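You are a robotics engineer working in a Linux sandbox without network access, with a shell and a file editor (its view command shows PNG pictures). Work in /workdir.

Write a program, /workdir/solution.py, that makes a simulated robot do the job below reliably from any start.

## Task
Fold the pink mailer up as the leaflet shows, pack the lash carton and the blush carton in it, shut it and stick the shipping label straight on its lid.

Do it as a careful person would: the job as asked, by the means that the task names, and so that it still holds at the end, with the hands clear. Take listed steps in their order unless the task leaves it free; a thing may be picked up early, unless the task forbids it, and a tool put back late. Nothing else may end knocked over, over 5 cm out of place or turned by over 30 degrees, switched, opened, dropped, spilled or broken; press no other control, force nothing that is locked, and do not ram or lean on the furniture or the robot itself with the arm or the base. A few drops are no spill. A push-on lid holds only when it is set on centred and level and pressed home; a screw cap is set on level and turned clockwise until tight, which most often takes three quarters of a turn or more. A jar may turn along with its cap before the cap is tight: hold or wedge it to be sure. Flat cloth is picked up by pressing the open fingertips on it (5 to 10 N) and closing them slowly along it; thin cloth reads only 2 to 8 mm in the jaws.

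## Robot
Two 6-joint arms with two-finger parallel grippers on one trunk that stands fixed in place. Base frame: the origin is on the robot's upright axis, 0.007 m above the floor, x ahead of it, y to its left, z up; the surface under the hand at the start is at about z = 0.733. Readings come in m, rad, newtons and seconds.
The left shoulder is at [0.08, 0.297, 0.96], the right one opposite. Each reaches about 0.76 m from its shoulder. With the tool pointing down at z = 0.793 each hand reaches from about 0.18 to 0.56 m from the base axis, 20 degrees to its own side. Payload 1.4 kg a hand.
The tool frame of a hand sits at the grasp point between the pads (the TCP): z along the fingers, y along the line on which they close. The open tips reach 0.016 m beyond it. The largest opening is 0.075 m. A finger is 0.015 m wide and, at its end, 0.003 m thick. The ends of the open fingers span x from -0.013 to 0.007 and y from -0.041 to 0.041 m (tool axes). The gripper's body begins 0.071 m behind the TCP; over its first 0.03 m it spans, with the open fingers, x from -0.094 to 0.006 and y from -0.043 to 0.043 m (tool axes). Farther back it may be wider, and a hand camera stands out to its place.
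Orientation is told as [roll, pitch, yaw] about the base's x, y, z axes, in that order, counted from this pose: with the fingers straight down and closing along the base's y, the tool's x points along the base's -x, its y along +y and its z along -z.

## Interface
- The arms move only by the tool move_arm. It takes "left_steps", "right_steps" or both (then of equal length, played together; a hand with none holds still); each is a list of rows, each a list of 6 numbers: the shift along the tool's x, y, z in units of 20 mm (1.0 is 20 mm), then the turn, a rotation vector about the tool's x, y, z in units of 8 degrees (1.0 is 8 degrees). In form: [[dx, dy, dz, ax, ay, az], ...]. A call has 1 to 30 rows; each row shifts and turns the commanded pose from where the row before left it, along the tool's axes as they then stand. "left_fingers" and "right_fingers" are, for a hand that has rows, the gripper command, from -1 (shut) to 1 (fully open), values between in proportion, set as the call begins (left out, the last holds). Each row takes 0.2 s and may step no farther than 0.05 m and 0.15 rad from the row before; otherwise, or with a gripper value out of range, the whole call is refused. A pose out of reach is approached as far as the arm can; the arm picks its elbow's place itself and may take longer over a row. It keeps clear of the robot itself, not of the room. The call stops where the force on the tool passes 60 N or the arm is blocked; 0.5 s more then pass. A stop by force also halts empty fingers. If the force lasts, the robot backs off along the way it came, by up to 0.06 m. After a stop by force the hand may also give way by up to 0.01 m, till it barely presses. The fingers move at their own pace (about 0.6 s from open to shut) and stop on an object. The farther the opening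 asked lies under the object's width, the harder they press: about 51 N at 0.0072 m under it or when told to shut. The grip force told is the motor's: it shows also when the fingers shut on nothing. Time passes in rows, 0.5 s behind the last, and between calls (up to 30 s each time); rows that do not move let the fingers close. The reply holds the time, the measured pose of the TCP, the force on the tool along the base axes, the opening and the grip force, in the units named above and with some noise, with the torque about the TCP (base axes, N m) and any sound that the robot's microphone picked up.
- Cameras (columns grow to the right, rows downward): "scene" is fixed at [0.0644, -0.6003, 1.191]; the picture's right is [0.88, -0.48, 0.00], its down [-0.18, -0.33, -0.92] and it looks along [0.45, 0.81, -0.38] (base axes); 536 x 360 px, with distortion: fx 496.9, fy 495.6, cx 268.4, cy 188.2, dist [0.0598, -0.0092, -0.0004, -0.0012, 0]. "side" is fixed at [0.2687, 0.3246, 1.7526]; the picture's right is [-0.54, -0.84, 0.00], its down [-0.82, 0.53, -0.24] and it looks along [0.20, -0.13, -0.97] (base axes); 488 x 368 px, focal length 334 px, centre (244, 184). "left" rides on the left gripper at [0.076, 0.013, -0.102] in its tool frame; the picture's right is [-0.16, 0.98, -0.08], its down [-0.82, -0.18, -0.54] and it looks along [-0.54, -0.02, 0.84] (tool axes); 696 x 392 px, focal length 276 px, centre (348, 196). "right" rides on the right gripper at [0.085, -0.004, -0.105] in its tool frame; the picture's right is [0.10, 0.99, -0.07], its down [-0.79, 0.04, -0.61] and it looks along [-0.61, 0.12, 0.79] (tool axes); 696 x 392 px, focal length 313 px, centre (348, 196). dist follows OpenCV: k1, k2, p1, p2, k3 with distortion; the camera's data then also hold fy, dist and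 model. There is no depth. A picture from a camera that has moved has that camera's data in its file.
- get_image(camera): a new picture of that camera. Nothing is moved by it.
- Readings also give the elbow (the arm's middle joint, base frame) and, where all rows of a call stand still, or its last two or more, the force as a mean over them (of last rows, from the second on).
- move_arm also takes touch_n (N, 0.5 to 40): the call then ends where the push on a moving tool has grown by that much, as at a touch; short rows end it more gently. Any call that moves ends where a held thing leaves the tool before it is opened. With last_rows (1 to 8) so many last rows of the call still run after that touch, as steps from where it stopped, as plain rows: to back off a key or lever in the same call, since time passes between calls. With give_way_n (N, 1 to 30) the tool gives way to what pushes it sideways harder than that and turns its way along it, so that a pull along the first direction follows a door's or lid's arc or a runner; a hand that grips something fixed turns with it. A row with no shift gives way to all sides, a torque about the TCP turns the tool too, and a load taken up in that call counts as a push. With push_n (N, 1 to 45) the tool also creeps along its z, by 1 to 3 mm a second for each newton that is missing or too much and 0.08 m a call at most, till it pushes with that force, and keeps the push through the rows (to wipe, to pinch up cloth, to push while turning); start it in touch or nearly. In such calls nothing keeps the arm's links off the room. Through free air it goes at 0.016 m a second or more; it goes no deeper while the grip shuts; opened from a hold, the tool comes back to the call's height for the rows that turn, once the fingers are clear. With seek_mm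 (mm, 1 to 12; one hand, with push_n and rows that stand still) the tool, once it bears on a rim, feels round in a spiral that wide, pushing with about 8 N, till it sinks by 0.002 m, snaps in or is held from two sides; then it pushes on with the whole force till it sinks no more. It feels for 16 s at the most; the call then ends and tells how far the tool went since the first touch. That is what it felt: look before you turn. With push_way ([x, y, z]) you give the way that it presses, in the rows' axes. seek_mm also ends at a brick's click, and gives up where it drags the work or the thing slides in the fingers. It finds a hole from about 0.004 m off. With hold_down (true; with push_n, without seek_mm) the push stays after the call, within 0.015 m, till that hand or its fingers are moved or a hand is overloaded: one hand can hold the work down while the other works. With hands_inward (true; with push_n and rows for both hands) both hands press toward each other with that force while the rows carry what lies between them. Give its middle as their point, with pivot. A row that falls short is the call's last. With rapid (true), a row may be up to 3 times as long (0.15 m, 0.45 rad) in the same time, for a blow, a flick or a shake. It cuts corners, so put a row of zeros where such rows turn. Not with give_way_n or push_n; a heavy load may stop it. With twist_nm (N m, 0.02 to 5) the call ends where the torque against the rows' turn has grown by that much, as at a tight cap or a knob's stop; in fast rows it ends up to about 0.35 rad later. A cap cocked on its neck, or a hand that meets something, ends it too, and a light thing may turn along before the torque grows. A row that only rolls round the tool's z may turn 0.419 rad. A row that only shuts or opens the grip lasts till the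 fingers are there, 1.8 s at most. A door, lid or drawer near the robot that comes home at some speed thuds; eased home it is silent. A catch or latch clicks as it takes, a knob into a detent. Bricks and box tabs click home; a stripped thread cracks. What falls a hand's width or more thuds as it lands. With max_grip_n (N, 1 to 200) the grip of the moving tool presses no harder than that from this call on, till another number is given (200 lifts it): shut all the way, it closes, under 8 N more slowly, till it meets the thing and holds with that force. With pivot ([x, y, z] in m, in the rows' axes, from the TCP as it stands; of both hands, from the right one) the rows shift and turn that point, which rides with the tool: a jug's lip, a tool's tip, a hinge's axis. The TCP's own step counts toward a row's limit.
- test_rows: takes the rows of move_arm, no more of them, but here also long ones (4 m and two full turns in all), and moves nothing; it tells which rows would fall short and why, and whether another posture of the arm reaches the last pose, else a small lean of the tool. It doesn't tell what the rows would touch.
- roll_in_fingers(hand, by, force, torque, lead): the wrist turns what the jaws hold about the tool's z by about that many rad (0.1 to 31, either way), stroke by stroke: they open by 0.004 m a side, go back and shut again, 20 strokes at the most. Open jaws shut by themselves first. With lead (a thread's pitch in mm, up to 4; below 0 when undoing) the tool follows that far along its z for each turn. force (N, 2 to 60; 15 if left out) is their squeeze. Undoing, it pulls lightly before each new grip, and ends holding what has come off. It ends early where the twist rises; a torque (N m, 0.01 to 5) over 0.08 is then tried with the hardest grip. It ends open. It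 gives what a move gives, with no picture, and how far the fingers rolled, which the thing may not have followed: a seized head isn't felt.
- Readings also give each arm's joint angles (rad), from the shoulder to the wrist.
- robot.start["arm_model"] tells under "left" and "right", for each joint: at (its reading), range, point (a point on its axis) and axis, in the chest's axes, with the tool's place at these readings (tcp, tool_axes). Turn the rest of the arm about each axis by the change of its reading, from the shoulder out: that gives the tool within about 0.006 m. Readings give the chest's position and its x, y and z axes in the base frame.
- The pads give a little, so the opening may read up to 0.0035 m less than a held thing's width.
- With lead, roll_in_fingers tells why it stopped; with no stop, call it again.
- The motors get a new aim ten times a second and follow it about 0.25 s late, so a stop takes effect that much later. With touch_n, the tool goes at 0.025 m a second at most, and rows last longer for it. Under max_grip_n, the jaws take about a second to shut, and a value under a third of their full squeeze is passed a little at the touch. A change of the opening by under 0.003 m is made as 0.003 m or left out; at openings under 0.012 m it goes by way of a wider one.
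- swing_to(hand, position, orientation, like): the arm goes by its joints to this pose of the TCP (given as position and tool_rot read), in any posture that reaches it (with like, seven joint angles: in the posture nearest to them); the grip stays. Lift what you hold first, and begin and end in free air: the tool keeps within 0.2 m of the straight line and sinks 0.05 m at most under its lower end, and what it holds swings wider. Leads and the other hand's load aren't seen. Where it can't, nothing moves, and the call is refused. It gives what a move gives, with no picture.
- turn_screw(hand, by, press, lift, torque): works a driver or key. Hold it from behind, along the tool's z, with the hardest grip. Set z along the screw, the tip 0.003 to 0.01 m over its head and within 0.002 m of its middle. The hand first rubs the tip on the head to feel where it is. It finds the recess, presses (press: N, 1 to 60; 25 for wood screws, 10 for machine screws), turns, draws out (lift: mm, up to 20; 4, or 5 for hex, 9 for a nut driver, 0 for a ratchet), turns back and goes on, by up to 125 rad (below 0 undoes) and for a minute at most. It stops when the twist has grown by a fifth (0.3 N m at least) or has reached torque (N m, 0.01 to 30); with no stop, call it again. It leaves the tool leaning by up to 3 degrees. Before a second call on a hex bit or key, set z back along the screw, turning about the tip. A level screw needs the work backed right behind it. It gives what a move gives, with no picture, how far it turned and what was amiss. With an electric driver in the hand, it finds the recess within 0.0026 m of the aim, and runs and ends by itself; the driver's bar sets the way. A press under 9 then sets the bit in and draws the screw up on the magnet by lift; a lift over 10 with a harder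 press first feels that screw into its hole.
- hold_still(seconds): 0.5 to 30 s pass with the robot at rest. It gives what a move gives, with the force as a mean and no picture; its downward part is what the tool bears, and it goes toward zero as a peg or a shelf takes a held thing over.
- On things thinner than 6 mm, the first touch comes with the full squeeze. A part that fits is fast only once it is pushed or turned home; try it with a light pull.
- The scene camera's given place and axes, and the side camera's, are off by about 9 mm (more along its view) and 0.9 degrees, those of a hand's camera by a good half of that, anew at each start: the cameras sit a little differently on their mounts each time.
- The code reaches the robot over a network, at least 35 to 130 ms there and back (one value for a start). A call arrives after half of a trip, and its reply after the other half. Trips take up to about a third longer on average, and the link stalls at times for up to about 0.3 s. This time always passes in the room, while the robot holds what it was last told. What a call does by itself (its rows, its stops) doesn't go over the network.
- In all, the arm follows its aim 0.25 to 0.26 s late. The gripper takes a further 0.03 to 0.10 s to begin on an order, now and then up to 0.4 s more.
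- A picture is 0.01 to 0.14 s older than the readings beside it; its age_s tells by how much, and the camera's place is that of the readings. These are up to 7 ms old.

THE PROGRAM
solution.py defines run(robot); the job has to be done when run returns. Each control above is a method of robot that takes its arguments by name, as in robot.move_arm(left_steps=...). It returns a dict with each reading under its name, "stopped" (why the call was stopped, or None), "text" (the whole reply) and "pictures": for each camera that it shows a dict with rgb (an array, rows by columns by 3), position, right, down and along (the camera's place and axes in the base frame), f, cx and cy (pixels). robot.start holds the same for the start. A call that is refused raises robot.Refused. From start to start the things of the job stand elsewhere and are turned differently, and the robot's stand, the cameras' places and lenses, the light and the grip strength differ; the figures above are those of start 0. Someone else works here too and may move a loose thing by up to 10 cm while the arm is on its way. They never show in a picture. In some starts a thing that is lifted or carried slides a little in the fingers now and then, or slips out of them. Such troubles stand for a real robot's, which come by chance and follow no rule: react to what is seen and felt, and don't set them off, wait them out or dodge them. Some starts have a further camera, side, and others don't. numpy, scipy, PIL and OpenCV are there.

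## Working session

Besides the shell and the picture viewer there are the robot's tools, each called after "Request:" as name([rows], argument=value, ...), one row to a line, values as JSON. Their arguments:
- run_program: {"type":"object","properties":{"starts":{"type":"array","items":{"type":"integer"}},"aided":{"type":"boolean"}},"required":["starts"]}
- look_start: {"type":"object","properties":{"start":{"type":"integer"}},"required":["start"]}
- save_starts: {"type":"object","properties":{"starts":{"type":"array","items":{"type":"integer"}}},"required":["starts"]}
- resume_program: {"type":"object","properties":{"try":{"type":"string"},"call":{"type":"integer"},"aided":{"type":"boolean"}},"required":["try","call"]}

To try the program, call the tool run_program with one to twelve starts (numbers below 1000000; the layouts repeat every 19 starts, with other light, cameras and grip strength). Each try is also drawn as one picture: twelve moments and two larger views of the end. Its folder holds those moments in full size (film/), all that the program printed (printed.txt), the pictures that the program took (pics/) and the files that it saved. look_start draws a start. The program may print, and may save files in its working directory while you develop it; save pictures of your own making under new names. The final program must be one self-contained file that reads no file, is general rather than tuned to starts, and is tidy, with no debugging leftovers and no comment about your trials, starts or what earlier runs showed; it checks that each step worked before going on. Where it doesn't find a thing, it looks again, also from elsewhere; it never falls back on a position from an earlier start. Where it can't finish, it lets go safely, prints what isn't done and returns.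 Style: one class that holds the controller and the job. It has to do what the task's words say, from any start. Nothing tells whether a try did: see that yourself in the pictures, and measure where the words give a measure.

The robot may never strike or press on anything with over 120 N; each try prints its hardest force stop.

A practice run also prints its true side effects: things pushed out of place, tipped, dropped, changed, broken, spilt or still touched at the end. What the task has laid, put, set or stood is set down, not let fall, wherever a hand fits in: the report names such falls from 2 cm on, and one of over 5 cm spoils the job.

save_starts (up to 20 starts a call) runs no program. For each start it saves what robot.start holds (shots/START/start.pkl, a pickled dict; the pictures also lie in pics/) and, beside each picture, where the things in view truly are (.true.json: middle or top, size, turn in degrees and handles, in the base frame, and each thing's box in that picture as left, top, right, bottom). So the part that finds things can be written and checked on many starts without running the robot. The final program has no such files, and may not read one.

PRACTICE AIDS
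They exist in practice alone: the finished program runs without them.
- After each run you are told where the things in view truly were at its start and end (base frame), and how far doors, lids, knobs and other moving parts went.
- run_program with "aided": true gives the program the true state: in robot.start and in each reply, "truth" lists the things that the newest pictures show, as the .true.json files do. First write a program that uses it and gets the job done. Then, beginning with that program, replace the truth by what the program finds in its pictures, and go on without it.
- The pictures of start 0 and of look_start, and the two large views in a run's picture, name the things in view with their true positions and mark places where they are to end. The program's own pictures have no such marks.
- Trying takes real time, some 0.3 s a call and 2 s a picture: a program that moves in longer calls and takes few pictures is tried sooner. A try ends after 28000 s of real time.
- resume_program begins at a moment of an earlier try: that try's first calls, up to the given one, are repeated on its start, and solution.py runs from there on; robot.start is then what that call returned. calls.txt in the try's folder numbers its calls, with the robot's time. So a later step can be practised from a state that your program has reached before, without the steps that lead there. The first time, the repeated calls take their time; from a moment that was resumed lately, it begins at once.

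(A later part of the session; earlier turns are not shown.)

Request:
resume_program(try="046_start9", call=70, aided=true)

```text
start 9: the program ran to its end; ended at 182 s after 34 calls; force stops 0; side effects: order box is still touched; order box left inner is still touched; picture: runs/049_start9/film.png
truly, at the start (base frame, m): pink mailer middle [0.439, 0.037, 0.74], turned -90.0 degrees; lash carton middle [0.579, 0.375, 0.748], turned 176.0 degrees; pink mailer inside top [0.443, 0.037, 0.742], turned -90.0 degrees; blush carton middle [0.628, 0.262, 0.748], turned -131.0 degrees; shipping label middle [0.562, -0.211, 0.814], turned -124.0 degrees; pink mailer right front ear middle [0.353, -0.083, 0.74], turned to -0.0 degrees (shut 90.0, open 0.0); pink mailer right outer wall middle [0.44, -0.093, 0.74], turned to -0.0 degrees (shut 90.0, open 0.0); pink mailer right wall top middle [0.44, -0.128, 0.74], turned to 0.0 degrees (shut 90.0, open 0.0); pink mailer right inner wall middle [0.44, -0.162, 0.74], turned to 0.0 degrees (shut 90.0, open 0.0); pink mailer front wall middle [0.352, 0.037, 0.74], turned to 0.0 degrees (shut 90.0, open 0.0); pink mailer right back ear middle [0.526, -0.083, 0.74], turned to 0.0 degrees (shut 90.0, open 0.0); pink mailer back wall middle [0.528, 0.037, 0.74], turned to -0.0 degrees (shut 90.0, open 0.0); pink mailer left front ear middle [0.353, 0.157, 0.74], turned to -0.0 degrees (shut 90.0, open 0.0); label feeder middle [0.596, -0.234, 0.776], turned -124.0 degrees; pink mailer left outer wall middle [0.439, 0.167, 0.74], turned to -0.0 degrees (shut 90.0, open 0.0); pink mailer right lid wing middle [0.614, -0.073, 0.74], turned to 0.0 degrees (shut 90.0, open 0.0)
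truly, at the end (base frame, m): pink mailer middle [0.447, 0.013, 0.74], turned -93.0 degrees; lash carton middle [0.579, 0.375, 0.748], turned 176.0 degrees; pink mailer inside top [0.451, 0.012, 0.742], turned -93.0 degrees; blush carton middle [0.628, 0.262, 0.748], turned -131.0 degrees; shipping label middle [0.562, -0.211, 0.814], turned -124.0 degrees; pink mailer left inner wall middle [0.452, 0.124, 0.815], turned to 69.3 degrees (shut 90.0, open 0.0); pink mailer front wall middle [0.377, 0.016, 0.769], turned to 64.1 degrees (shut 90.0, open 0.0); pink mailer left wall top middle [0.454, 0.149, 0.795], turned to 23.0 degrees (shut 90.0, open 0.0); pink mailer left front ear middle [0.404, 0.119, 0.778], turned to 69.4 degrees (shut 90.0, open 0.0); pink mailer left outer wall middle [0.453, 0.13, 0.766], turned to 53.4 degrees (shut 90.0, open 0.0); pink mailer back wall middle [0.519, 0.009, 0.768], turned to 61.5 degrees (shut 90.0, open 0.0); pink mailer left back ear middle [0.502, 0.114, 0.778], turned to 69.3 degrees (shut 90.0, open 0.0); pink mailer right front ear middle [0.371, -0.104, 0.767], turned to -0.9 degrees (shut 90.0, open 0.0); pink mailer right outer wall middle [0.441, -0.117, 0.741], turned to 0.3 degrees (shut 90.0, open 0.0); pink mailer left lid wing middle [0.562, 0.117, 0.846], turned to 8.2 degrees (shut 90.0, open 0.0); pink mailer right back ear middle [0.513, -0.111, 0.767], turned to -1.4 degrees (shut 90.0, open 0.0)
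truly, parts that move: pink mailer right front ear turns from 90 (shut) to 0 (open) degrees: -0 at the start, -0.9 to -0 on the way, -0.9 at the end; pink mailer right outer wall turns from 90 (shut) to 0 (open) degrees: -0 at the start, -0 to 0.4 on the way, 0.3 at the end; pink mailer right wall top turns from 90 (shut) to 0 (open) degrees: 0 at the start, -0.4 to 0 on the way, -0.3 at the end; pink mailer right inner wall turns from 90 (shut) to 0 (open) degrees: 0 at the start, 0 to 0.4 on the way, 0.3 at the end; pink mailer front wall turns from 90 (shut) to 0 (open) degrees: 0 at the start, 0 to 93 on the way, 64.1 at the end; pink mailer right back ear turns from 90 (shut) to 0 (open) degrees: 0 at the start, -1.4 to 0 on the way, -1.4 at the end; pink mailer back wall turns from 90 (shut) to 0 (open) degrees: -0 at the start, -0 to 75.8 on the way, 61.5 at the end; pink mailer left front ear turns from 90 (shut) to 0 (open) degrees: -0 at the start, -0 to 106 on the way, 69.4 at the end
```

```bash
cd /workdir && ./last.sh
```

```text
## runs/049_start9
resumed /workdir/runs/046_start9/state_70_back.pkl
[72 128.7] seen box[0 1 0] -0 lbe=8 llw=8
[73 132.6] hold r[ 18 -17 9] F[ 4 -2 27] w0.0 box[-1 0 0] -0 bw=76 fw=80 lbe=8
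[74 132.6] seen box[-1 0 0] -0 bw=76 fw=80 lbe=8
== state 74 hold
[75 136.5] at l[-146 90 32] F[-3 -2 2] w0.0 box[0 0 0] -0 bw=70 fw=80 lbe=9 llw=8
[76 138.1] 90 l[-95 27 44] F[-1 3 -1] w0.0 box[0 0 0] -0 bw=75 fw=80 lbe=98 llw=8
[77 139.5] 140 l[-70 50 49] F[-1 -2 -0] w0.0 box[0 0 0] -0 bw=59 fw=80 lbe=136 llw=8
[78 140.9] off l[-125 39 41] F[ 1 -3 2] w0.0 box[0 0 0] -0 bw=59 fw=80 lbe=69 llw=8
[80 144.5] at l[-136 -82 18] F[-2 -2 1] w0.0 box[0 0 0] -0 bw=59 fw=80 lbe=69
[81 146.2] 90 l[-118 -34 26] F[-8 -6 5] w0.0 box[4 7 0] -3 bw=60 fw=93 lbe=69 lfe=53
[82 147.6] 140 l[-111 -36 28] F[-13 1 9] w0.0 box[5 8 0] -3 bw=60 fw=92 lbe=69 lfe=80
[83 149.0] off l[-124 -36 24] F[ 0 4 -1] w0.0 box[5 8 0] -3 bw=60 fw=84 lbe=69 lfe=42
[85 150.6] seen box[5 8 0] -3 bw=60 fw=80 lbe=69 lfe=41
== state 85 lears
[87 157.1] pinch r[ 48 -68 36] F[ 2 -1 1] w2.2 box[ 3 -3 1] -0 bw=60 fw=75 lbe=69 lfe=41
[88 158.2] lifted r[ 52 -70 73] F[ 3 -2 -1] w2.2 box[ 8 -8 20] -0 tilt18 bw=60 fw=58 lbe=69 lfe=41
[89 162.2] under l[-204 -8  4] F[-4 1 -2] w0.0 box[17 -7 21] -1 tilt16 bw=60 fw=60 lbe=69 lfe=41
[93 170.3] hold r[ 15 -19 9] F[ 3 -4 27] w0.0 box[22 -3 0] 0 bw=61 fw=76 lbe=69 lfe=41 low=4
[94 172.5] up l[-92 -11 107] F[-1 -3 -0] w0.0 box[22 -3 0] 0 bw=61 fw=63 lbe=80 lfe=81 liw=8 llw=8 low=73 lwt=16
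[95 173.7] open l[-115 -12 101] F[1 3 0] w63.3 box[22 -3 0] 0 bw=61 fw=63 lbe=84 lfe=84 liw=6 llw=8 low=80 lwt=13
[96 174.7] 55 l[-87 -15 89] F[-2 2 3] w63.3 box[22 -3 0] 0 bw=61 fw=63 lbe=93 lfe=93 liw=12 llw=8 low=91 lwt=21
[97 175.7] 105 l[-80 -11 65] F[-1 -3 9] w63.6 box[22 -3 0] 0 bw=61 fw=63 lbe=102 lfe=103 liw=29 llw=8 low=93 lwt=60
[98 176.9] 46 l[-67 -12 69] F[-3 -6 14] w45.4 box[22 -3 0] 0 bw=62 fw=64 lbe=104 lfe=106 liw=49 llw=8 low=95 lwt=50
[99 177.9] 36 l[-64 -12 68] F[-2 -6 16] w36.5 box[22 -3 0] 0 bw=62 fw=64 lbe=105 lfe=106 liw=54 llw=8 low=96 lwt=47
[100 178.9] 24 l[-57 -12 67] F[-0 -8 20] w24.2 box[22 -3 0] -0 bw=62 fw=64 lbe=105 lfe=106 liw=64 llw=8 low=96 lwt=41
[101 179.9] 10 l[-69 -9 68] F[-1 -8 23] w12.0 box[22 -1 0] -1 bw=61 fw=64 lbe=90 lfe=90 liw=125 llw=8 low=90
[102 181.5] off l[-90 -16 96] F[ 0 -2 -2] w40.0 box[22 -1 0] -1 bw=62 fw=64 lbe=69 lfe=70 liw=69 llw=8 low=54 lwt=23
[103 181.5] seen box[22 -1 0] -1 bw=62 fw=64 lbe=69 liw=69 llw=8 low=54
== state 103 lside
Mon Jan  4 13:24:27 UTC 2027
```

View /workdir/runs/049_start9/film.png

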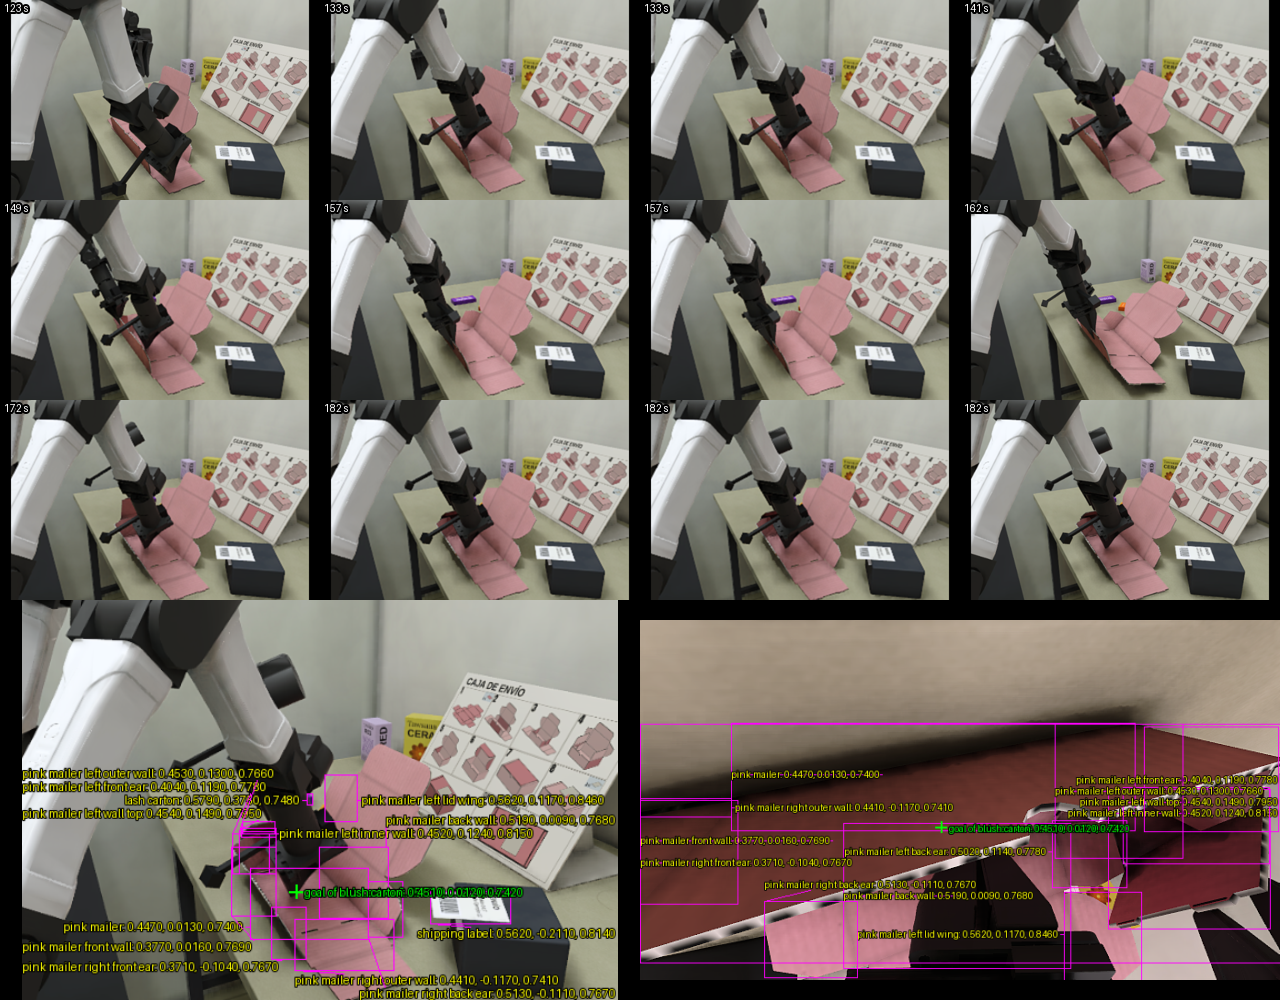

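```bash
cd /workdir
python3 - <<'E'
s=open('rep.py').read()
s=s.replace("s.rest=(s.peak-13*D)*(.54+.1*s.relax)","s.rest=(s.peak-13*D)*(.5+.09*s.relax); m.dof_frictionloss[m.jnt_dofadr[s.j]]=.085*s.My; m.dof_solimp[m.jnt_dofadr[s.j],:2]=.999; m.dof_solref[m.jnt_dofadr[s.j],0]=.004").replace("s.My*(1-.25*(1-np.exp(-(s.peak-13*D)/.5)))/(s.peak-(s.peak-13*D)*.54)","s.My*(.92-.25*(1-np.exp(-(s.peak-13*D)/.5)))/(s.peak-(s.peak-13*D)*.5)")
open('rep.py','w').write(s)
s=open('src/e_fold.py').read()
s=s.replace("""        first, last = ((46, 60, -172), (38, 24, -174)) if way > 0 else ((30, 55, -165), (30, 10, -165))
""","""        first, last = ((46, 60, -172), (40, 24, -174)) if way > 0 else ((34, 50, -130), (32, 5, -110))
""").replace("""            frame = folded({wall: self.angles[wall], name: angle})[name]""","""            frame = folded({wall: np.interp(angle, (0, 30, 90, 135), (self.angles[wall], 90, 88, 74)), name: angle})[name]""").replace("(-95 - 39, way * (82 + 6 * way), -gap)","(-95 - 40, way * (77 + 3 * way), -gap)")
s=s.replace("""    def on_front_wall(self, hand, up=0, press=0):""","""    def right_back_wall(self):
        wall = self.angles["back"]
        self.move(fingers={"left": 60}, speed=200, left=[self.near("left", (-215, 40, 130), slant(55, 20)), self.behind_lid(wall, depth=-75, gap=60), self.behind_lid(wall - 12, depth=0, gap=60)]); status(self, "in", "left")
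        self.move(left=[self.behind_lid(a, pull, depth=0, gap=60) for a, pull in ((80, 0.4), (97, 1), (97, 1), (78, 0), (66, 0))] + [self.behind_lid(66, depth=-75, gap=60)]); status(self, "up", "left")

    def on_front_wall(self, hand, up=0, press=0, lean=12):""").replace("""        along = slant(15, 90)
        return self.near(hand, np.array([-50, -56.5, 0])""","""        along = slant(lean, 90)
        return self.near(hand, np.array([26, -56.5, 0])""")
s=s.replace("""        self.move(**{hand: [self.shifted(hand, (0, 0, height))]}); status(self, "lifted", hand)""","""        self.move(**{hand: [(pose((0, 0, height)) @ self.on_front_wall(hand, lean=24)[0], np.zeros(3))]}); status(self, "lifted", hand)""")
s=s.replace("self.lift_box(holder, 45)","self.lift_box(holder, 40)")
s=s.replace("""        self.move(**{holder: [self.on_front_wall(holder)]})
        self.move(fingers={holder: 30}, **{holder: [self.on_front_wall(holder)] * 2 + [self.on_front_wall(holder, 50)]})
""","""        self.move(**{holder: [self.on_front_wall(holder, lean=6)]})
        self.move(fingers={holder: 30}, **{holder: [self.on_front_wall(holder, lean=6)] * 2 + [self.on_front_wall(holder, 50, lean=6)]}); relocate(self)
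""")
open('src/e_fold.py','w').write(s)
s=open('dev/e10.py').read()
s=s.replace("(j.fold_ear('left','back'),j.fold_ear('left','front'))","(j.fold_ear('left','front'),j.fold_ear('left','back'),relocate(j),j.right_back_wall())")
open('dev/e10.py','w').write(s)
E
./m.sh n=9 | tail -n +30
```

```text
[41 76.4] hold r[198 -23 6] F[-1 -1 31] w0.0 box[10 -7 5] 4 tilt2 bw=47 fw=76 lbe=19 lfe=15 llw=10 |  L.pad>lid:2 L.fin>left_wing:2 R.tip>right_inner:16
[42 78.7] 100 l[-83 29 120] F[-3 6 1] w14.1 box[ 9 -11 0] 5 bw=89 fw=76 lbe=18 lfe=15 llw=7 l=5 | L.pad>lid:1 L.fin>left_wing:1 R.tip>right_inner:17 L.pad>left_wing:1 L.fing>left_wing:1
[43 81.0] 145 l[-80 -51 71] F[-3 3 7] w14.2 box[ 9 -14 0] 6 bw=135 fw=76 lbe=3 lfe=15 llw=7 l=7 | L.fing>left_wing:2 R.tip>right_inner:17 L.pad>lid:2 L.pad>left_wing:3
[47 90.4] seen box[ 9 -14 0] 6 bw=73 fw=75 lbe=13 lfe=16 llw=6 | L.pad>left_wing:4 R.tip>right_inner:17 L.pad>lid:2 L.fin>left_wing:1 L.fing>left_wing:1
[49 94.5] seen  bw=73 fw=75 lbe=13 lfe=16 llw=6 | R.tip>right_inner:16
[50 98.2] hold r[ 22 -19 6] F[ 0 1 21] w0.0  bw=72 fw=75 lbe=13 lfe=16 llw=6 | 
[51 98.2] seen  bw=72 fw=75 lbe=13 lfe=16 llw=6 | 
[52 100.5] at l[-137 -83 13] F[-4 -1 3] w0.0  bw=72 fw=75 lbe=13 lfe=16 llw=6 | 
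[53 102.4] 90 l[-96 -25 21] F[-2 -5 1] w0.0  bw=72 fw=89 lbe=14 lfe=95 llw=6 |  L.fing>left_front_ear:1 L.tip>left_front_ear:3 R.slider>front:1
[54 103.7] 140 l[-76 -37 23] F[-6 -1 3] w0.0  bw=72 fw=75 lbe=14 lfe=140 llw=6 |  L.tip>left_front_ear:7
[55 105.0] off l[-125 -31 19] F[ 2 3 -1] w0.0  bw=72 fw=75 lbe=14 lfe=78 llw=6 |  L.tip>left_front_ear:3
[57 110.0] at l[-152 94 27] F[-6 -2 5] w0.0  bw=69 fw=75 lbe=12 lfe=78 llw=6 |  L.fing>left_back_ear:4
[58 111.7] 90 l[-102 24 29] F[-4 -0 -2] w0.0  bw=88 fw=75 lbe=89 lfe=78 llw=5 |  L.fing>left_back_ear:5 L.tip>left_back_ear:2
[59 113.0] 140 l[-74 48 36] F[-3 -4 1] w0.0  bw=64 fw=75 lbe=138 lfe=78 llw=5 |  L.tip>left_back_ear:3
[60 114.3] off l[-125 29 25] F[ 3 2 -1] w0.0  bw=64 fw=75 lbe=77 lfe=78 llw=5 |  L.tip>left_back_ear:2
[62 115.8] seen  bw=64 fw=75 lbe=77 lfe=78 llw=5 | 
[63 121.9] in l[-76 117 121] F[-1 -1 1] w60.0 box[ 4 3 -0] -4 bw=62 fw=75 lbe=77 lfe=78 llw=6 |  L.pad>left_wing:6
[64 125.8] up l[-146 71 155] F[ 3 -1 -2] w60.0 box[ 3 1 -0] -2 bw=79 fw=75 lbe=77 lfe=78 llw=7 |  L.fin>left_wing:0 L.pad>left_wing:4 R.j5>tuck:2
[65 125.8] seen box[ 3 1 -0] -2 bw=79 fw=75 lbe=77 lfe=78 llw=7 | 
[67 131.6] pinch r[-28 -64 36] F[ 1 -1 0] w1.3 box[ 9 -1 2] -0 tilt1 bw=68 fw=78 lbe=76 lfe=77 llw=6 |  R.pad>front:19
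[68 132.5] lifted r[-25 -73 69] F[-1 1 -1] w0.8 box[16 -8 32] -2 tilt11 bw=68 fw=56 lbe=76 lfe=77 llw=6 | R.pad>front:23 R.fing>front:6
[69 135.8] under l[-203 -7  6] F[-4 3 -0] w0.0 box[ 23 -10 44] -3 tilt12 bw=68 fw=58 lbe=75 lfe=77 llw=6 | R.pad>front:34 R.fing>front:10 R.fin>front:23 L.tip>left_inner:2
[73 138.2] seen box[35 1 -0] -1 bw=67 fw=81 lbe=75 lfe=77 llw=6 | R.pad>front:7 L.tip>left_inner:3
[74 143.3] hold r[ 18 -23 5] F[-1 -0 22] w0.0 box[ 1 0 -0] 0 bw=67 fw=80 lbe=75 lfe=77 llw=6 | 
[75 145.6] up l[-88 -14 109] F[-3 -3 -1] w0.0 box[ 1 0 -0] 0 bw=67 fw=80 lbe=75 lfe=77 llw=6 | 
[76 146.7] open l[-114 -15 99] F[3 3 0] w64.0 box[ 1 0 -0] 0 bw=67 fw=80 lbe=75 lfe=77 llw=6 | 
[77 147.6] 55 l[-91 -23 81] F[-3 -2 1] w64.0 box[ 1 0 -0] 0 bw=67 fw=80 lbe=75 lfe=77 llw=6 | 
[78 148.5] 105 l[-96 -20 43] F[-1 1 2] w64.0 box[ 1 0 -0] 0 bw=67 fw=80 lbe=75 lfe=77 llw=6 | 
[79 149.6] 46 l[-84 -19 33] F[-4 -2 0] w46.0 box[ 1 0 -0] 0 bw=67 fw=80 lbe=75 lfe=78 llw=6 |  L.pad>left_front_ear:0
[80 150.5] 36 l[-85 -18 28] F[1 0 2] w36.0 box[ 1 0 -0] 0 bw=67 fw=79 lbe=75 lfe=82 llw=6 |  L.pad>left_front_ear:0
[81 151.4] 24 l[-90 -19 21] F[1 0 2] w24.0 box[ 1 0 -0] 0 bw=67 fw=79 lbe=75 lfe=83 llw=6 |  L.pad>left_front_ear:1
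[82 152.3] 10 l[-94 -17 20] F[2 1 3] w2.5 box[ 1 0 -0] 0 bw=67 fw=80 lbe=75 lfe=90 llw=6 |  L.pad>left_front_ear:21
[83 153.8] off l[-95 -13 97] F[-0 -1 -2] w40.0 box[ 1 0 -0] 0 bw=67 fw=80 lbe=75 lfe=78 llw=6 | 
[84 153.8] seen box[ 1 0 -0] 0 bw=67 fw=80 lbe=75 lfe=78 llw=6 | 
took 14 s
```

```bash
cd /workdir && python3 - <<'E'
s=open('src/e_fold.py').read()
i=s.index('    def right_back_wall')
s=s[:i]+'''    def right_back_wall(self):
        wall = self.angles["back"]
        self.move(fingers={"left": 60}, speed=200, left=[self.near("left", (-215, 40, 130), slant(55, 20)), self.behind_lid(wall - 14, depth=-75, gap=60), self.behind_lid(wall - 8, depth=-25, gap=60)]); status(self, "in", "left")
        self.move(left=[self.behind_lid(a, pull, depth=-25, gap=60) for a, pull in ((75, 0.4), (90, 1), (90, 1), (70, 0))] + [self.behind_lid(62, depth=-75, gap=60)]); status(self, "up", "left")

    def on_front_wall(self, hand, angle=80, up=0, tilt=0, far=229):
        """The path point at which a hand has the front wall between its jaws and tips the box about its own end."""
        frame = pose((-far, 0, 0), turn(1, -tilt * DEG)) @ pose((far, 0, 0)) @ folded({"front": angle})["front"]
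        return self.near(hand, (30, -56.5 - 36 - up, CARD / 2), (0, 1, 0), (-1, 0, 0), on=frame)

    def on_strip(self, hand, outer, ridge, radius, lean, pull=0, gap=0, z=-3, pitch=0.45):
        frame = folded({"left outer": outer, "left top": ridge / 2, "left inner": ridge / 2})["left inner"]
        return self.near(hand, carry(frame, (-168 - radius, -12, z)), slant(lean, 0) + [0, pitch, 0], push=frame[:3, :3] @ [0, 0, pull], pad=(-gap / 2, 0, 0))

    def start_side(self, hand):
        holder = OTHER[hand]
        under = lambda x, z, gap: self.near(hand, (x, -12, z), slant(48, 0) + [0, 0.45, 0], pad=(gap / 2, 0, 0))
        held = lambda outer, ridge: self.on_strip(hand, outer, ridge, 36, 90 - outer - ridge, z=CARD / 2)
        self.move(fingers={holder: 50, hand: 75}, speed=200, **{
            hand: [under(-260, 120, 75), under(-260, 16, 75)],
            holder: [self.shifted(holder, (0, 0, 0)), self.shifted(holder, (0, -10, 80)), self.on_front_wall(holder, up=50), self.on_front_wall(holder)]})
        self.grip(holder); status(self, "pinch", holder)
        self.move(**{holder: [self.on_front_wall(holder, 60, tilt=6.3)]}); status(self, "lifted", holder); snap(self, "F")
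        self.move(**{hand: [under(-210, 16, 75), under(-210, 52, 75)]}); status(self, "under", hand, holder); snap(self, "F")
        self.move(fingers={hand: 34}, speed=50, **{hand: [under(-207, 52, 34)]}); status(self, "half", hand, holder)
        self.move(fingers={hand: 0}, speed=50, **{hand: [under(-204, 52, 0), held(20, 22)], holder: [self.goal[holder], self.on_front_wall(holder, 86)]}); status(self, "held", hand, holder); snap(self, "F")
        self.move(fingers={holder: 30}, **{holder: [self.on_front_wall(holder, 86)] * 2 + [self.on_front_wall(holder, 84, 45)]})
        self.hold_down(holder, -20, -20, slant(28, 55), slant(90, -92), 20, 80); status(self, "hold", holder)
        self.move(**{hand: [held(15, 55), held(5, 85), held(5, 112), held(5, 112)]}); status(self, "bent", hand); snap(self, "f")
        self.move(**{hand: [held(30, 85), held(58, 57), held(58, 57)]}); status(self, "raised", hand); snap(self, "f")
        self.move(**{hand: [held(42, 54), held(26, 52)]})
        self.let_go(hand, (-15, -20, 50), 24); status(self, "off", hand)

    def roll_side(self, hand):
        point = lambda *a: self.on_strip(hand, *a)
        self.move(fingers={hand: 64}, speed=200, **{hand: [point(14, 50, 100, 30, 0, 64), point(12, 50, 45, 30, 0, 64)]}); status(self, "at", hand); snap(self, "f")
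        self.move(**{hand: [point(a, 60, 42, 30 - a / 8, 2, 64) for a in (30, 50, 70, 90)]}); status(self, "up", hand); snap(self, "f")
        self.move(**{hand: [point(90, a, 42, 12, 4, 64) for a in (80, 105)]}); status(self, 105, hand); snap(self, "f")
        astride = lambda z, gap, press=0: self.near(hand, (-100 + gap / 2, -12, z), (0, 0.45, -1), push=(0, 0, -press))
        for z, gap in ((42, 50), (34, 38), (27, 24), (22, 10)):
            self.move(fingers={hand: gap * (gap > 10)}, **{hand: [astride(z, gap, 3)] * 2}); status(self, gap, hand); snap(self, "f")
        self.move(fingers={hand: 40}, **{hand: [astride(22, 10)] * 2 + [astride(100, 10)]}); status(self, "off", hand)

'''
open('src/e_fold.py','w').write(s)
s=open('dev/e10.py').read()
s=s.replace("    yield 'lside',","    yield 'lstart',lambda:j.start_side('left')\n    yield 'lside',")
open('dev/e10.py','w').write(s)
E
./m.sh hold n=9 | tail -n +10 | sed 's/ llw=.//'
```

```text
[12 121.3] in l[-100 105 138] F[-2 2 2] w60.0  bw=64 fw=75 lbe=77 lfe=78 | 
[13 124.4] up l[-145 80 157] F[ 3 -5 -0] w60.0  bw=79 fw=75 lbe=77 lfe=78 |  L.pad>left_wing:1
[14 124.4] seen  bw=79 fw=75 lbe=77 lfe=78 | 
[16 131.2] pinch r[-31 -62 38] F[ 1 -0 0] w1.5 box[8 0 2] -0 tilt1 bw=68 fw=80 lbe=76 lfe=77 |  R.pad>front:19
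[17 132.3] lifted r[-24 -77 57] F[-1 1 -1] w0.9 box[19 -8 22] -3 tilt5 bw=68 fw=57 lbe=76 lfe=77 | R.pad>front:27 R.fing>front:7
[18 133.6] under l[-187 -13 77] F[-1 -1 -3] w75.0 r[-25 -76 58] F[-0 -0 -1] w2.5 box[ 21 -11 30] -5 tilt5 bw=68 fw=56 lbe=76 lfe=77 | R.fing>front:12 R.pad>front:25
[19 134.5] half l[-194 -14 65] F[ 2 -2 2] w34.0 r[-25 -76 58] F[-0 0 -1] w2.5 box[ 20 -11 31] -4 tilt5 bw=67 fw=56 lbe=76 lfe=77 | R.pad>front:24
[20 136.2] held l[-192 -9 53] F[-3 1 2] w0.0 r[-35 -59 40] F[ 6 -6 -0] w2.6 box[ 7 -1 18] -0 tilt8 bw=68 fw=82 lbe=76 lfe=77 low=4 | R.pad>front:27 R.fin>front:25
[22 142.6] hold r[ 18 -23 5] F[-1 -0 22] w0.0 box[ 5 0 -0] -0 bw=67 fw=81 lbe=75 lfe=77 | 
[23 145.5] bent l[-153 -5 51] F[-9 -1 3] w0.0 box[ 5 0 -0] -0 bw=67 fw=81 lbe=75 lfe=77 |  L.j5>R.j5:5
[24 146.8] raised l[-124 -8 95] F[-6 1 -0] w0.0 box[ 5 0 -0] -0 bw=67 fw=80 lbe=75 lfe=77 |  L.j5>R.j5:11
[26 149.8] off l[-180 -32 117] F[ 2 1 -2] w24.0 box[ 5 0 -0] -0 bw=67 fw=80 lbe=75 lfe=77 | 
[27 149.8] seen box[ 5 0 -0] -0 bw=67 fw=80 lbe=75 lfe=77 | 
[28 151.3] at l[-220 -9 43] F[-2 0 3] w64.0  bw=67 fw=80 lbe=75 lfe=76 | 
[29 153.4] up l[-91 -16 82] F[-3 -3 0] w64.0  bw=67 fw=80 lbe=75 lfe=76 | 
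[30 154.3] 105 l[-96 -19 44] F[-1 1 2] w64.0  bw=67 fw=80 lbe=75 lfe=76 | 
[31 155.4] 50 l[-82 -18 34] F[-4 -2 0] w50.0  bw=67 fw=80 lbe=75 lfe=79 |  L.pad>left_front_ear:0
[32 156.3] 38 l[-84 -18 29] F[1 0 2] w38.0  bw=67 fw=79 lbe=75 lfe=83 |  L.pad>left_front_ear:1
[33 157.2] 24 l[-90 -18 22] F[ 1 -0 2] w24.0  bw=67 fw=79 lbe=75 lfe=84 |  L.pad>left_front_ear:1
[34 158.1] 10 l[-95 -17 20] F[2 1 4] w2.5  bw=67 fw=81 lbe=75 lfe=90 |  L.pad>left_front_ear:24
[35 159.6] off l[-95 -13 97] F[-0 -1 -2] w40.0  bw=67 fw=80 lbe=75 lfe=78 | 
[36 159.6] seen  bw=67 fw=80 lbe=75 lfe=78 | 
took 4 s
```

View /workdir/v/rep.png

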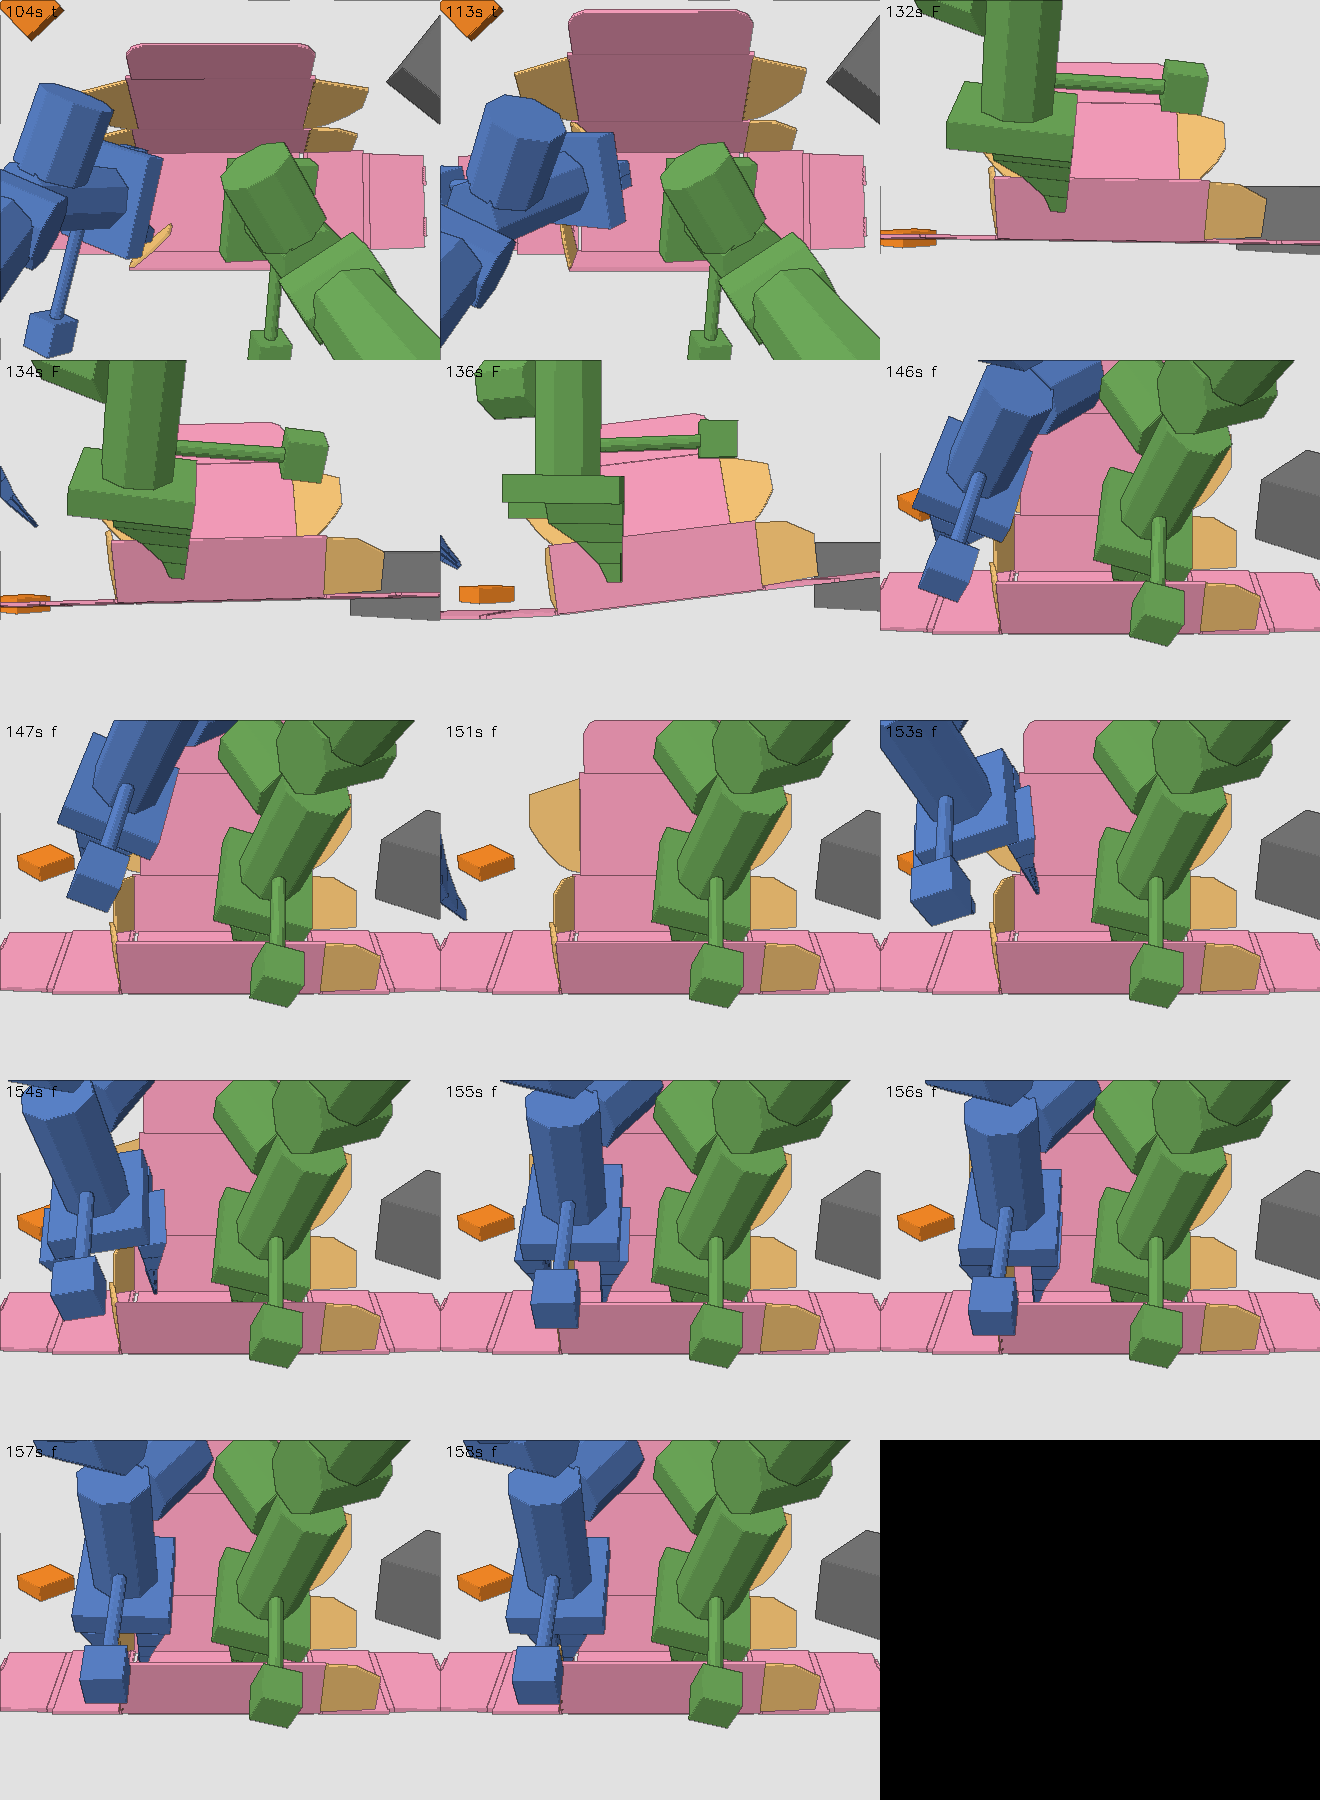

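```bash
cd /workdir && sed -i 's/self.hold_down(holder, -20, -20, slant(28, 55), slant(90, -92), 20, 80)/self.hold_down(holder, -50, -12, slant(32, 35), slant(90, -92), 20, 80)/' src/e_fold.py && sed -i 's/<default class="pad"><geom mass="0"/<default class="pad"><geom solimp="0.9995 0.9999 0.0005" mass="0"/; s/tolerance="1e-9"\/>/tolerance="1e-9"><flag multiccd="enable"\/><\/option>/' rep.py && ./m.sh lears n=9 | sed 's/ llw=.//'
```

```text
[2 131.2] pinch r[-32 -62 38] F[ 1 -0 0] w1.6 box[ 9 -0 2] -0 tilt1 bw=69 fw=80 lbe=76 lfe=77 |  R.pad>front:27
[3 132.3] lifted r[-24 -77 57] F[-1 1 -1] w0.8 box[20 -9 25] -4 tilt4 bw=69 fw=57 lbe=76 lfe=77 | R.pad>front:32 R.fing>front:6
[4 133.6] under l[-186 -13 77] F[-1 -1 -3] w75.0 r[-25 -76 58] F[-0 -0 -0] w2.7 box[ 21 -10 29] -5 tilt5 bw=68 fw=56 lbe=76 lfe=77 | R.pad>front:25 R.fing>front:10
[5 134.5] half l[-194 -14 65] F[ 2 -2 2] w34.0 r[-25 -76 58] F[ 0 -0 -1] w2.7 box[ 21 -10 29] -5 tilt5 bw=68 fw=56 lbe=76 lfe=77 | R.pad>front:7
[6 136.2] held l[-192 -9 53] F[-3 1 2] w0.0 r[-34 -59 41] F[ 5 -5 0] w2.4 box[ 8 -2 18] -0 tilt8 bw=68 fw=84 lbe=76 lfe=77 low=4 | R.pad>front:25 R.fing>front:9
[8 142.6] hold r[ 49 -14 5] F[-0 -0 21] w0.0 box[ 6 0 -0] -0 bw=66 fw=81 lbe=75 lfe=77 | 
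[9 145.5] bent l[-149 -12 45] F[-4 -2 0] w0.0 box[ 6 0 -0] -0 bw=66 fw=81 lbe=75 lfe=77 | 
[10 146.8] raised l[-119 -11 94] F[-4 -1 -1] w0.0 box[ 6 0 -0] -0 bw=66 fw=81 lbe=75 lfe=77 | 
[12 149.8] off l[-180 -32 117] F[ 2 1 -2] w24.0 box[ 6 0 -0] -0 bw=66 fw=80 lbe=75 lfe=77 | 
[13 149.8] seen box[ 6 0 -0] -0 bw=66 fw=80 lbe=75 lfe=77 | 
[14 151.3] at l[-220 -9 43] F[-2 0 3] w64.0  bw=67 fw=80 lbe=75 lfe=76 | 
[15 153.4] up l[-91 -16 82] F[-3 -3 0] w64.0  bw=67 fw=80 lbe=75 lfe=76 | 
[16 154.3] 105 l[-96 -19 44] F[-1 1 2] w64.0  bw=67 fw=80 lbe=75 lfe=76 | 
[17 155.4] 50 l[-82 -18 34] F[-4 -2 0] w50.0  bw=67 fw=80 lbe=75 lfe=79 | 
[18 156.3] 38 l[-84 -18 29] F[1 0 2] w38.0  bw=67 fw=80 lbe=75 lfe=83 |  L.pad>left_front_ear:1
[19 157.2] 24 l[-90 -18 22] F[ 1 -0 2] w24.0  bw=67 fw=80 lbe=75 lfe=84 |  L.pad>left_front_ear:1
[20 158.1] 10 l[-95 -17 21] F[2 1 4] w2.7  bw=67 fw=80 lbe=75 lfe=90 |  L.pad>left_front_ear:20
[21 159.6] off l[-95 -13 97] F[-0 -1 -2] w40.0  bw=67 fw=80 lbe=75 lfe=78 | 
[22 159.6] seen  bw=67 fw=80 lbe=75 lfe=78 | 
took 2 s
```

```bash
cd /workdir && sed -i 's/<geom solimp="0.9995 0.9999 0.0005" mass="0"/<geom mass="0"/' rep.py && ./build.sh dev/e10.py dev/chain.py
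```

```text
(no output)
```

Request:
resume_program(try="049_start9", call=75, aided=true)

```text
start 9: the program ran to its end; ended at 200 s after 37 calls; force stops 0; side effects: order box is still touched; picture: runs/050_start9/film.png
truly, at the start (base frame, m): pink mailer middle [0.439, 0.037, 0.74], turned -90.0 degrees; lash carton middle [0.579, 0.375, 0.748], turned 176.0 degrees; pink mailer inside top [0.443, 0.037, 0.742], turned -90.0 degrees; blush carton middle [0.628, 0.262, 0.748], turned -131.0 degrees; shipping label middle [0.562, -0.211, 0.814], turned -124.0 degrees; pink mailer right front ear middle [0.353, -0.083, 0.74], turned to -0.0 degrees (shut 90.0, open 0.0); pink mailer right outer wall middle [0.44, -0.093, 0.74], turned to -0.0 degrees (shut 90.0, open 0.0); pink mailer right wall top middle [0.44, -0.128, 0.74], turned to 0.0 degrees (shut 90.0, open 0.0); pink mailer right inner wall middle [0.44, -0.162, 0.74], turned to 0.0 degrees (shut 90.0, open 0.0); pink mailer front wall middle [0.352, 0.037, 0.74], turned to 0.0 degrees (shut 90.0, open 0.0); pink mailer right back ear middle [0.526, -0.083, 0.74], turned to 0.0 degrees (shut 90.0, open 0.0); pink mailer back wall middle [0.528, 0.037, 0.74], turned to -0.0 degrees (shut 90.0, open 0.0); pink mailer left front ear middle [0.353, 0.157, 0.74], turned to -0.0 degrees (shut 90.0, open 0.0); label feeder middle [0.596, -0.234, 0.776], turned -124.0 degrees; pink mailer left outer wall middle [0.439, 0.167, 0.74], turned to -0.0 degrees (shut 90.0, open 0.0); pink mailer right lid wing middle [0.614, -0.073, 0.74], turned to 0.0 degrees (shut 90.0, open 0.0)
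truly, at the end (base frame, m): pink mailer middle [0.448, 0.031, 0.74], turned -90.0 degrees; lash carton middle [0.579, 0.375, 0.748], turned 176.0 degrees; blush carton middle [0.628, 0.262, 0.748], turned -131.0 degrees; shipping label middle [0.562, -0.211, 0.814], turned -124.0 degrees; pink mailer front wall middle [0.386, 0.031, 0.771], turned to 80.5 degrees (shut 90.0, open 0.0); pink mailer left front ear middle [0.41, 0.129, 0.774], turned to 83.7 degrees (shut 90.0, open 0.0); pink mailer right outer wall middle [0.448, -0.099, 0.741], turned to 0.4 degrees (shut 90.0, open 0.0); pink mailer right front ear middle [0.386, -0.089, 0.77], turned to -0.9 degrees (shut 90.0, open 0.0); pink mailer left inner wall middle [0.447, 0.195, 0.786], turned to 80.2 degrees (shut 90.0, open 0.0); pink mailer left back ear middle [0.488, 0.136, 0.775], turned to 68.2 degrees (shut 90.0, open 0.0); pink mailer back wall middle [0.512, 0.032, 0.771], turned to 76.2 degrees (shut 90.0, open 0.0); pink mailer left lid wing middle [0.528, 0.142, 0.856], turned to 8.2 degrees (shut 90.0, open 0.0); pink mailer right back ear middle [0.512, -0.088, 0.77], turned to -1.4 degrees (shut 90.0, open 0.0); pink mailer left outer wall middle [0.447, 0.161, 0.747], turned to 11.5 degrees (shut 90.0, open 0.0); pink mailer right wall top middle [0.448, -0.133, 0.741], turned to 0.8 degrees (shut 90.0, open 0.0); pink mailer left wall top middle [0.447, 0.195, 0.754], turned to 4.6 degrees (shut 90.0, open 0.0)
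truly, parts that move: pink mailer right front ear turns from 90 (shut) to 0 (open) degrees: -0 at the start, -0.9 to -0 on the way, -0.9 at the end; pink mailer right outer wall turns from 90 (shut) to 0 (open) degrees: -0 at the start, -0 to 2 on the way, 0.4 at the end; pink mailer right wall top turns from 90 (shut) to 0 (open) degrees: 0 at the start, -0.4 to 0.9 on the way, 0.8 at the end; pink mailer right inner wall turns from 90 (shut) to 0 (open) degrees: 0 at the start, 0 to 0.4 on the way, 0.3 at the end; pink mailer front wall turns from 90 (shut) to 0 (open) degrees: 0 at the start, 0 to 91.4 on the way, 80.5 at the end; pink mailer right back ear turns from 90 (shut) to 0 (open) degrees: 0 at the start, -1.4 to 0 on the way, -1.4 at the end; pink mailer back wall turns from 90 (shut) to 0 (open) degrees: -0 at the start, -0 to 77.6 on the way, 76.2 at the end; pink mailer left front ear turns from 90 (shut) to 0 (open) degrees: -0 at the start, -0 to 162.5 on the way, 83.7 at the end
```

```bash
cd /workdir && ./last.sh | sed 's/ llw=.//'
```

```text
## runs/050_start9
resumed /workdir/runs/049_start9/state_74_hold.pkl
[75 136.2] at l[-136 -84 16] F[-2 -2 1] w0.0 box[0 0 0] -0 bw=76 fw=80
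[76 138.2] 90 l[-97 -27 22] F[-3 -4 1] w0.0 box[1 4 0] -2 bw=75 fw=91 lbe=8 lfe=91
[77 139.6] 140 l[-64 -42 26] F[-0 2 0] w0.0 box[1 4 0] -2 bw=75 fw=69 lbe=8 lfe=162
[78 141.0] off l[-127 -32 19] F[ 2 4 -1] w0.0 box[1 4 0] -2 bw=75 fw=69 lbe=8 lfe=84
[80 146.2] at l[-155 93 28] F[-5 -2 1] w0.0 box[1 4 0] -2 bw=70 fw=69 lfe=84
[81 148.0] 90 l[-93 21 32] F[-1 -1 -1] w0.0 box[1 4 0] -2 bw=78 fw=69 lbe=96 lfe=84
[82 149.4] 140 l[-67 45 42] F[-1 -3 1] w0.0 box[1 4 0] -2 bw=64 fw=69 lbe=134 lfe=84
[83 150.9] off l[-125 27 25] F[1 1 2] w0.0 box[1 4 0] -2 bw=63 fw=69 lbe=53 lfe=84
[85 152.5] seen box[1 4 0] -2 bw=63 fw=69 lbe=53 lfe=84
[86 158.2] in l[-98 105 132] F[-1 4 -0] w60.3 box[0 0 0] 0 bw=63 fw=69 lbe=53 lfe=84
[87 161.4] up l[-142 80 157] F[ 3 -7 -0] w60.3 box[0 0 0] 0 bw=76 fw=69 lbe=53 lfe=84
[88 161.4] seen box[0 0 0] 0 bw=76 fw=69 lbe=53 lfe=84
== state 88 lears
[90 168.6] pinch r[-31 -62 37] F[ 0 0 -0] w2.2 box[3 0 1] 0 bw=73 fw=80 lbe=53 lfe=84
[91 169.8] lifted r[-22 -76 54] F[-5 3 -0] w2.2 box[10 -1 17] 0 tilt5 bw=73 fw=61 lbe=53 lfe=84
[92 171.1] under l[-184 -13 77] F[ 1 0 -2] w75.0 r[-22 -76 54] F[-2 1 -0] w2.2 box[10 -1 17] 1 tilt5 bw=73 fw=61 lbe=53 lfe=84 low=5
[93 172.1] half l[-195 -12 64] F[ 2 -3 2] w34.4 r[-21 -76 54] F[-2 0 -2] w2.2 box[11 -2 17] 0 tilt5 bw=73 fw=61 lbe=53 lfe=84 liw=4 low=6 lwt=4
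[94 173.9] held l[-193 -10 51] F[-3 1 0] w2.0 r[-26 -59 38] F[ 9 -6 -0] w2.2 box[8 1 3] 1 tilt1 bw=73 fw=87 lbe=53 lfe=84 liw=17 low=13 lwt=13
[96 180.9] hold r[ 45 -10 9] F[ 3 -2 25] w0.0 box[8 1 0] 1 bw=73 fw=80 lbe=53 lfe=84 liw=16 low=13 lwt=13
[97 183.9] bent l[-138 -10 50] F[ 1 -2 4] w2.1 box[8 1 0] 1 bw=73 fw=80 lbe=53 lfe=84 liw=101 lwt=12
[98 185.3] raised l[-119 -9 92] F[-2 -1 -1] w2.1 box[8 1 0] 1 bw=70 fw=80 lbe=63 lfe=84 liw=67 low=38 lwt=10
[100 188.7] off l[-178 -29 119] F[ 0 3 -1] w23.9 box[8 2 0] 1 bw=70 fw=80 lbe=63 lfe=84 liw=50 low=15 lwt=6
[101 188.7] seen box[8 2 0] 1 bw=70 fw=80 lbe=63 lfe=84 liw=50 low=15 lwt=6
== state 101 lstart
[102 190.4] at l[-217 -11 45] F[-0 1 2] w64.0 box[-1 0 0] -0 bw=70 fw=80 lbe=63 lfe=84 liw=50 low=15 lwt=6
[103 192.6] up l[-95 -15 81] F[-3 -3 2] w64.1 box[-0 0 0] -0 bw=70 fw=80 lbe=63 lfe=84 liw=97 low=26 lwt=13
[104 193.6] 105 l[-101 -16 48] F[-2 -2 2] w64.0 box[-1 0 0] -0 bw=77 fw=80 lbe=63 lfe=84 liw=120 low=3 lwt=14
[105 194.8] 50 l[-86 -18 37] F[-1 -1 2] w50.1 box[-1 0 0] -0 bw=77 fw=80 lbe=81 lfe=84 liw=139 low=14 lwt=14
[106 195.8] 38 l[-86 -18 32] F[ 1 -0 1] w38.2 box[-1 0 0] -0 bw=77 fw=80 lbe=84 lfe=84 liw=146 low=16 lwt=14
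[107 196.8] 24 l[-88 -18 24] F[ 1 -0 1] w24.2 box[-1 0 0] -0 bw=76 fw=80 lbe=81 lfe=85 liw=154 low=11 lwt=14
[108 197.8] 10 l[-93 -18 23] F[1 2 5] w2.1 box[0 1 0] -0 bw=76 fw=82 lbe=68 lfe=91 liw=80 low=12 lwt=5
[109 199.4] off l[-94 -13 98] F[-2 -3 -2] w40.0 box[0 1 0] -0 bw=76 fw=80 lbe=68 lfe=84 liw=80 low=12
[110 199.4] seen box[0 1 0] -0 bw=76 fw=80 lfe=84 liw=80 low=12 lwt=5
== state 110 lside
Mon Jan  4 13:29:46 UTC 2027
```

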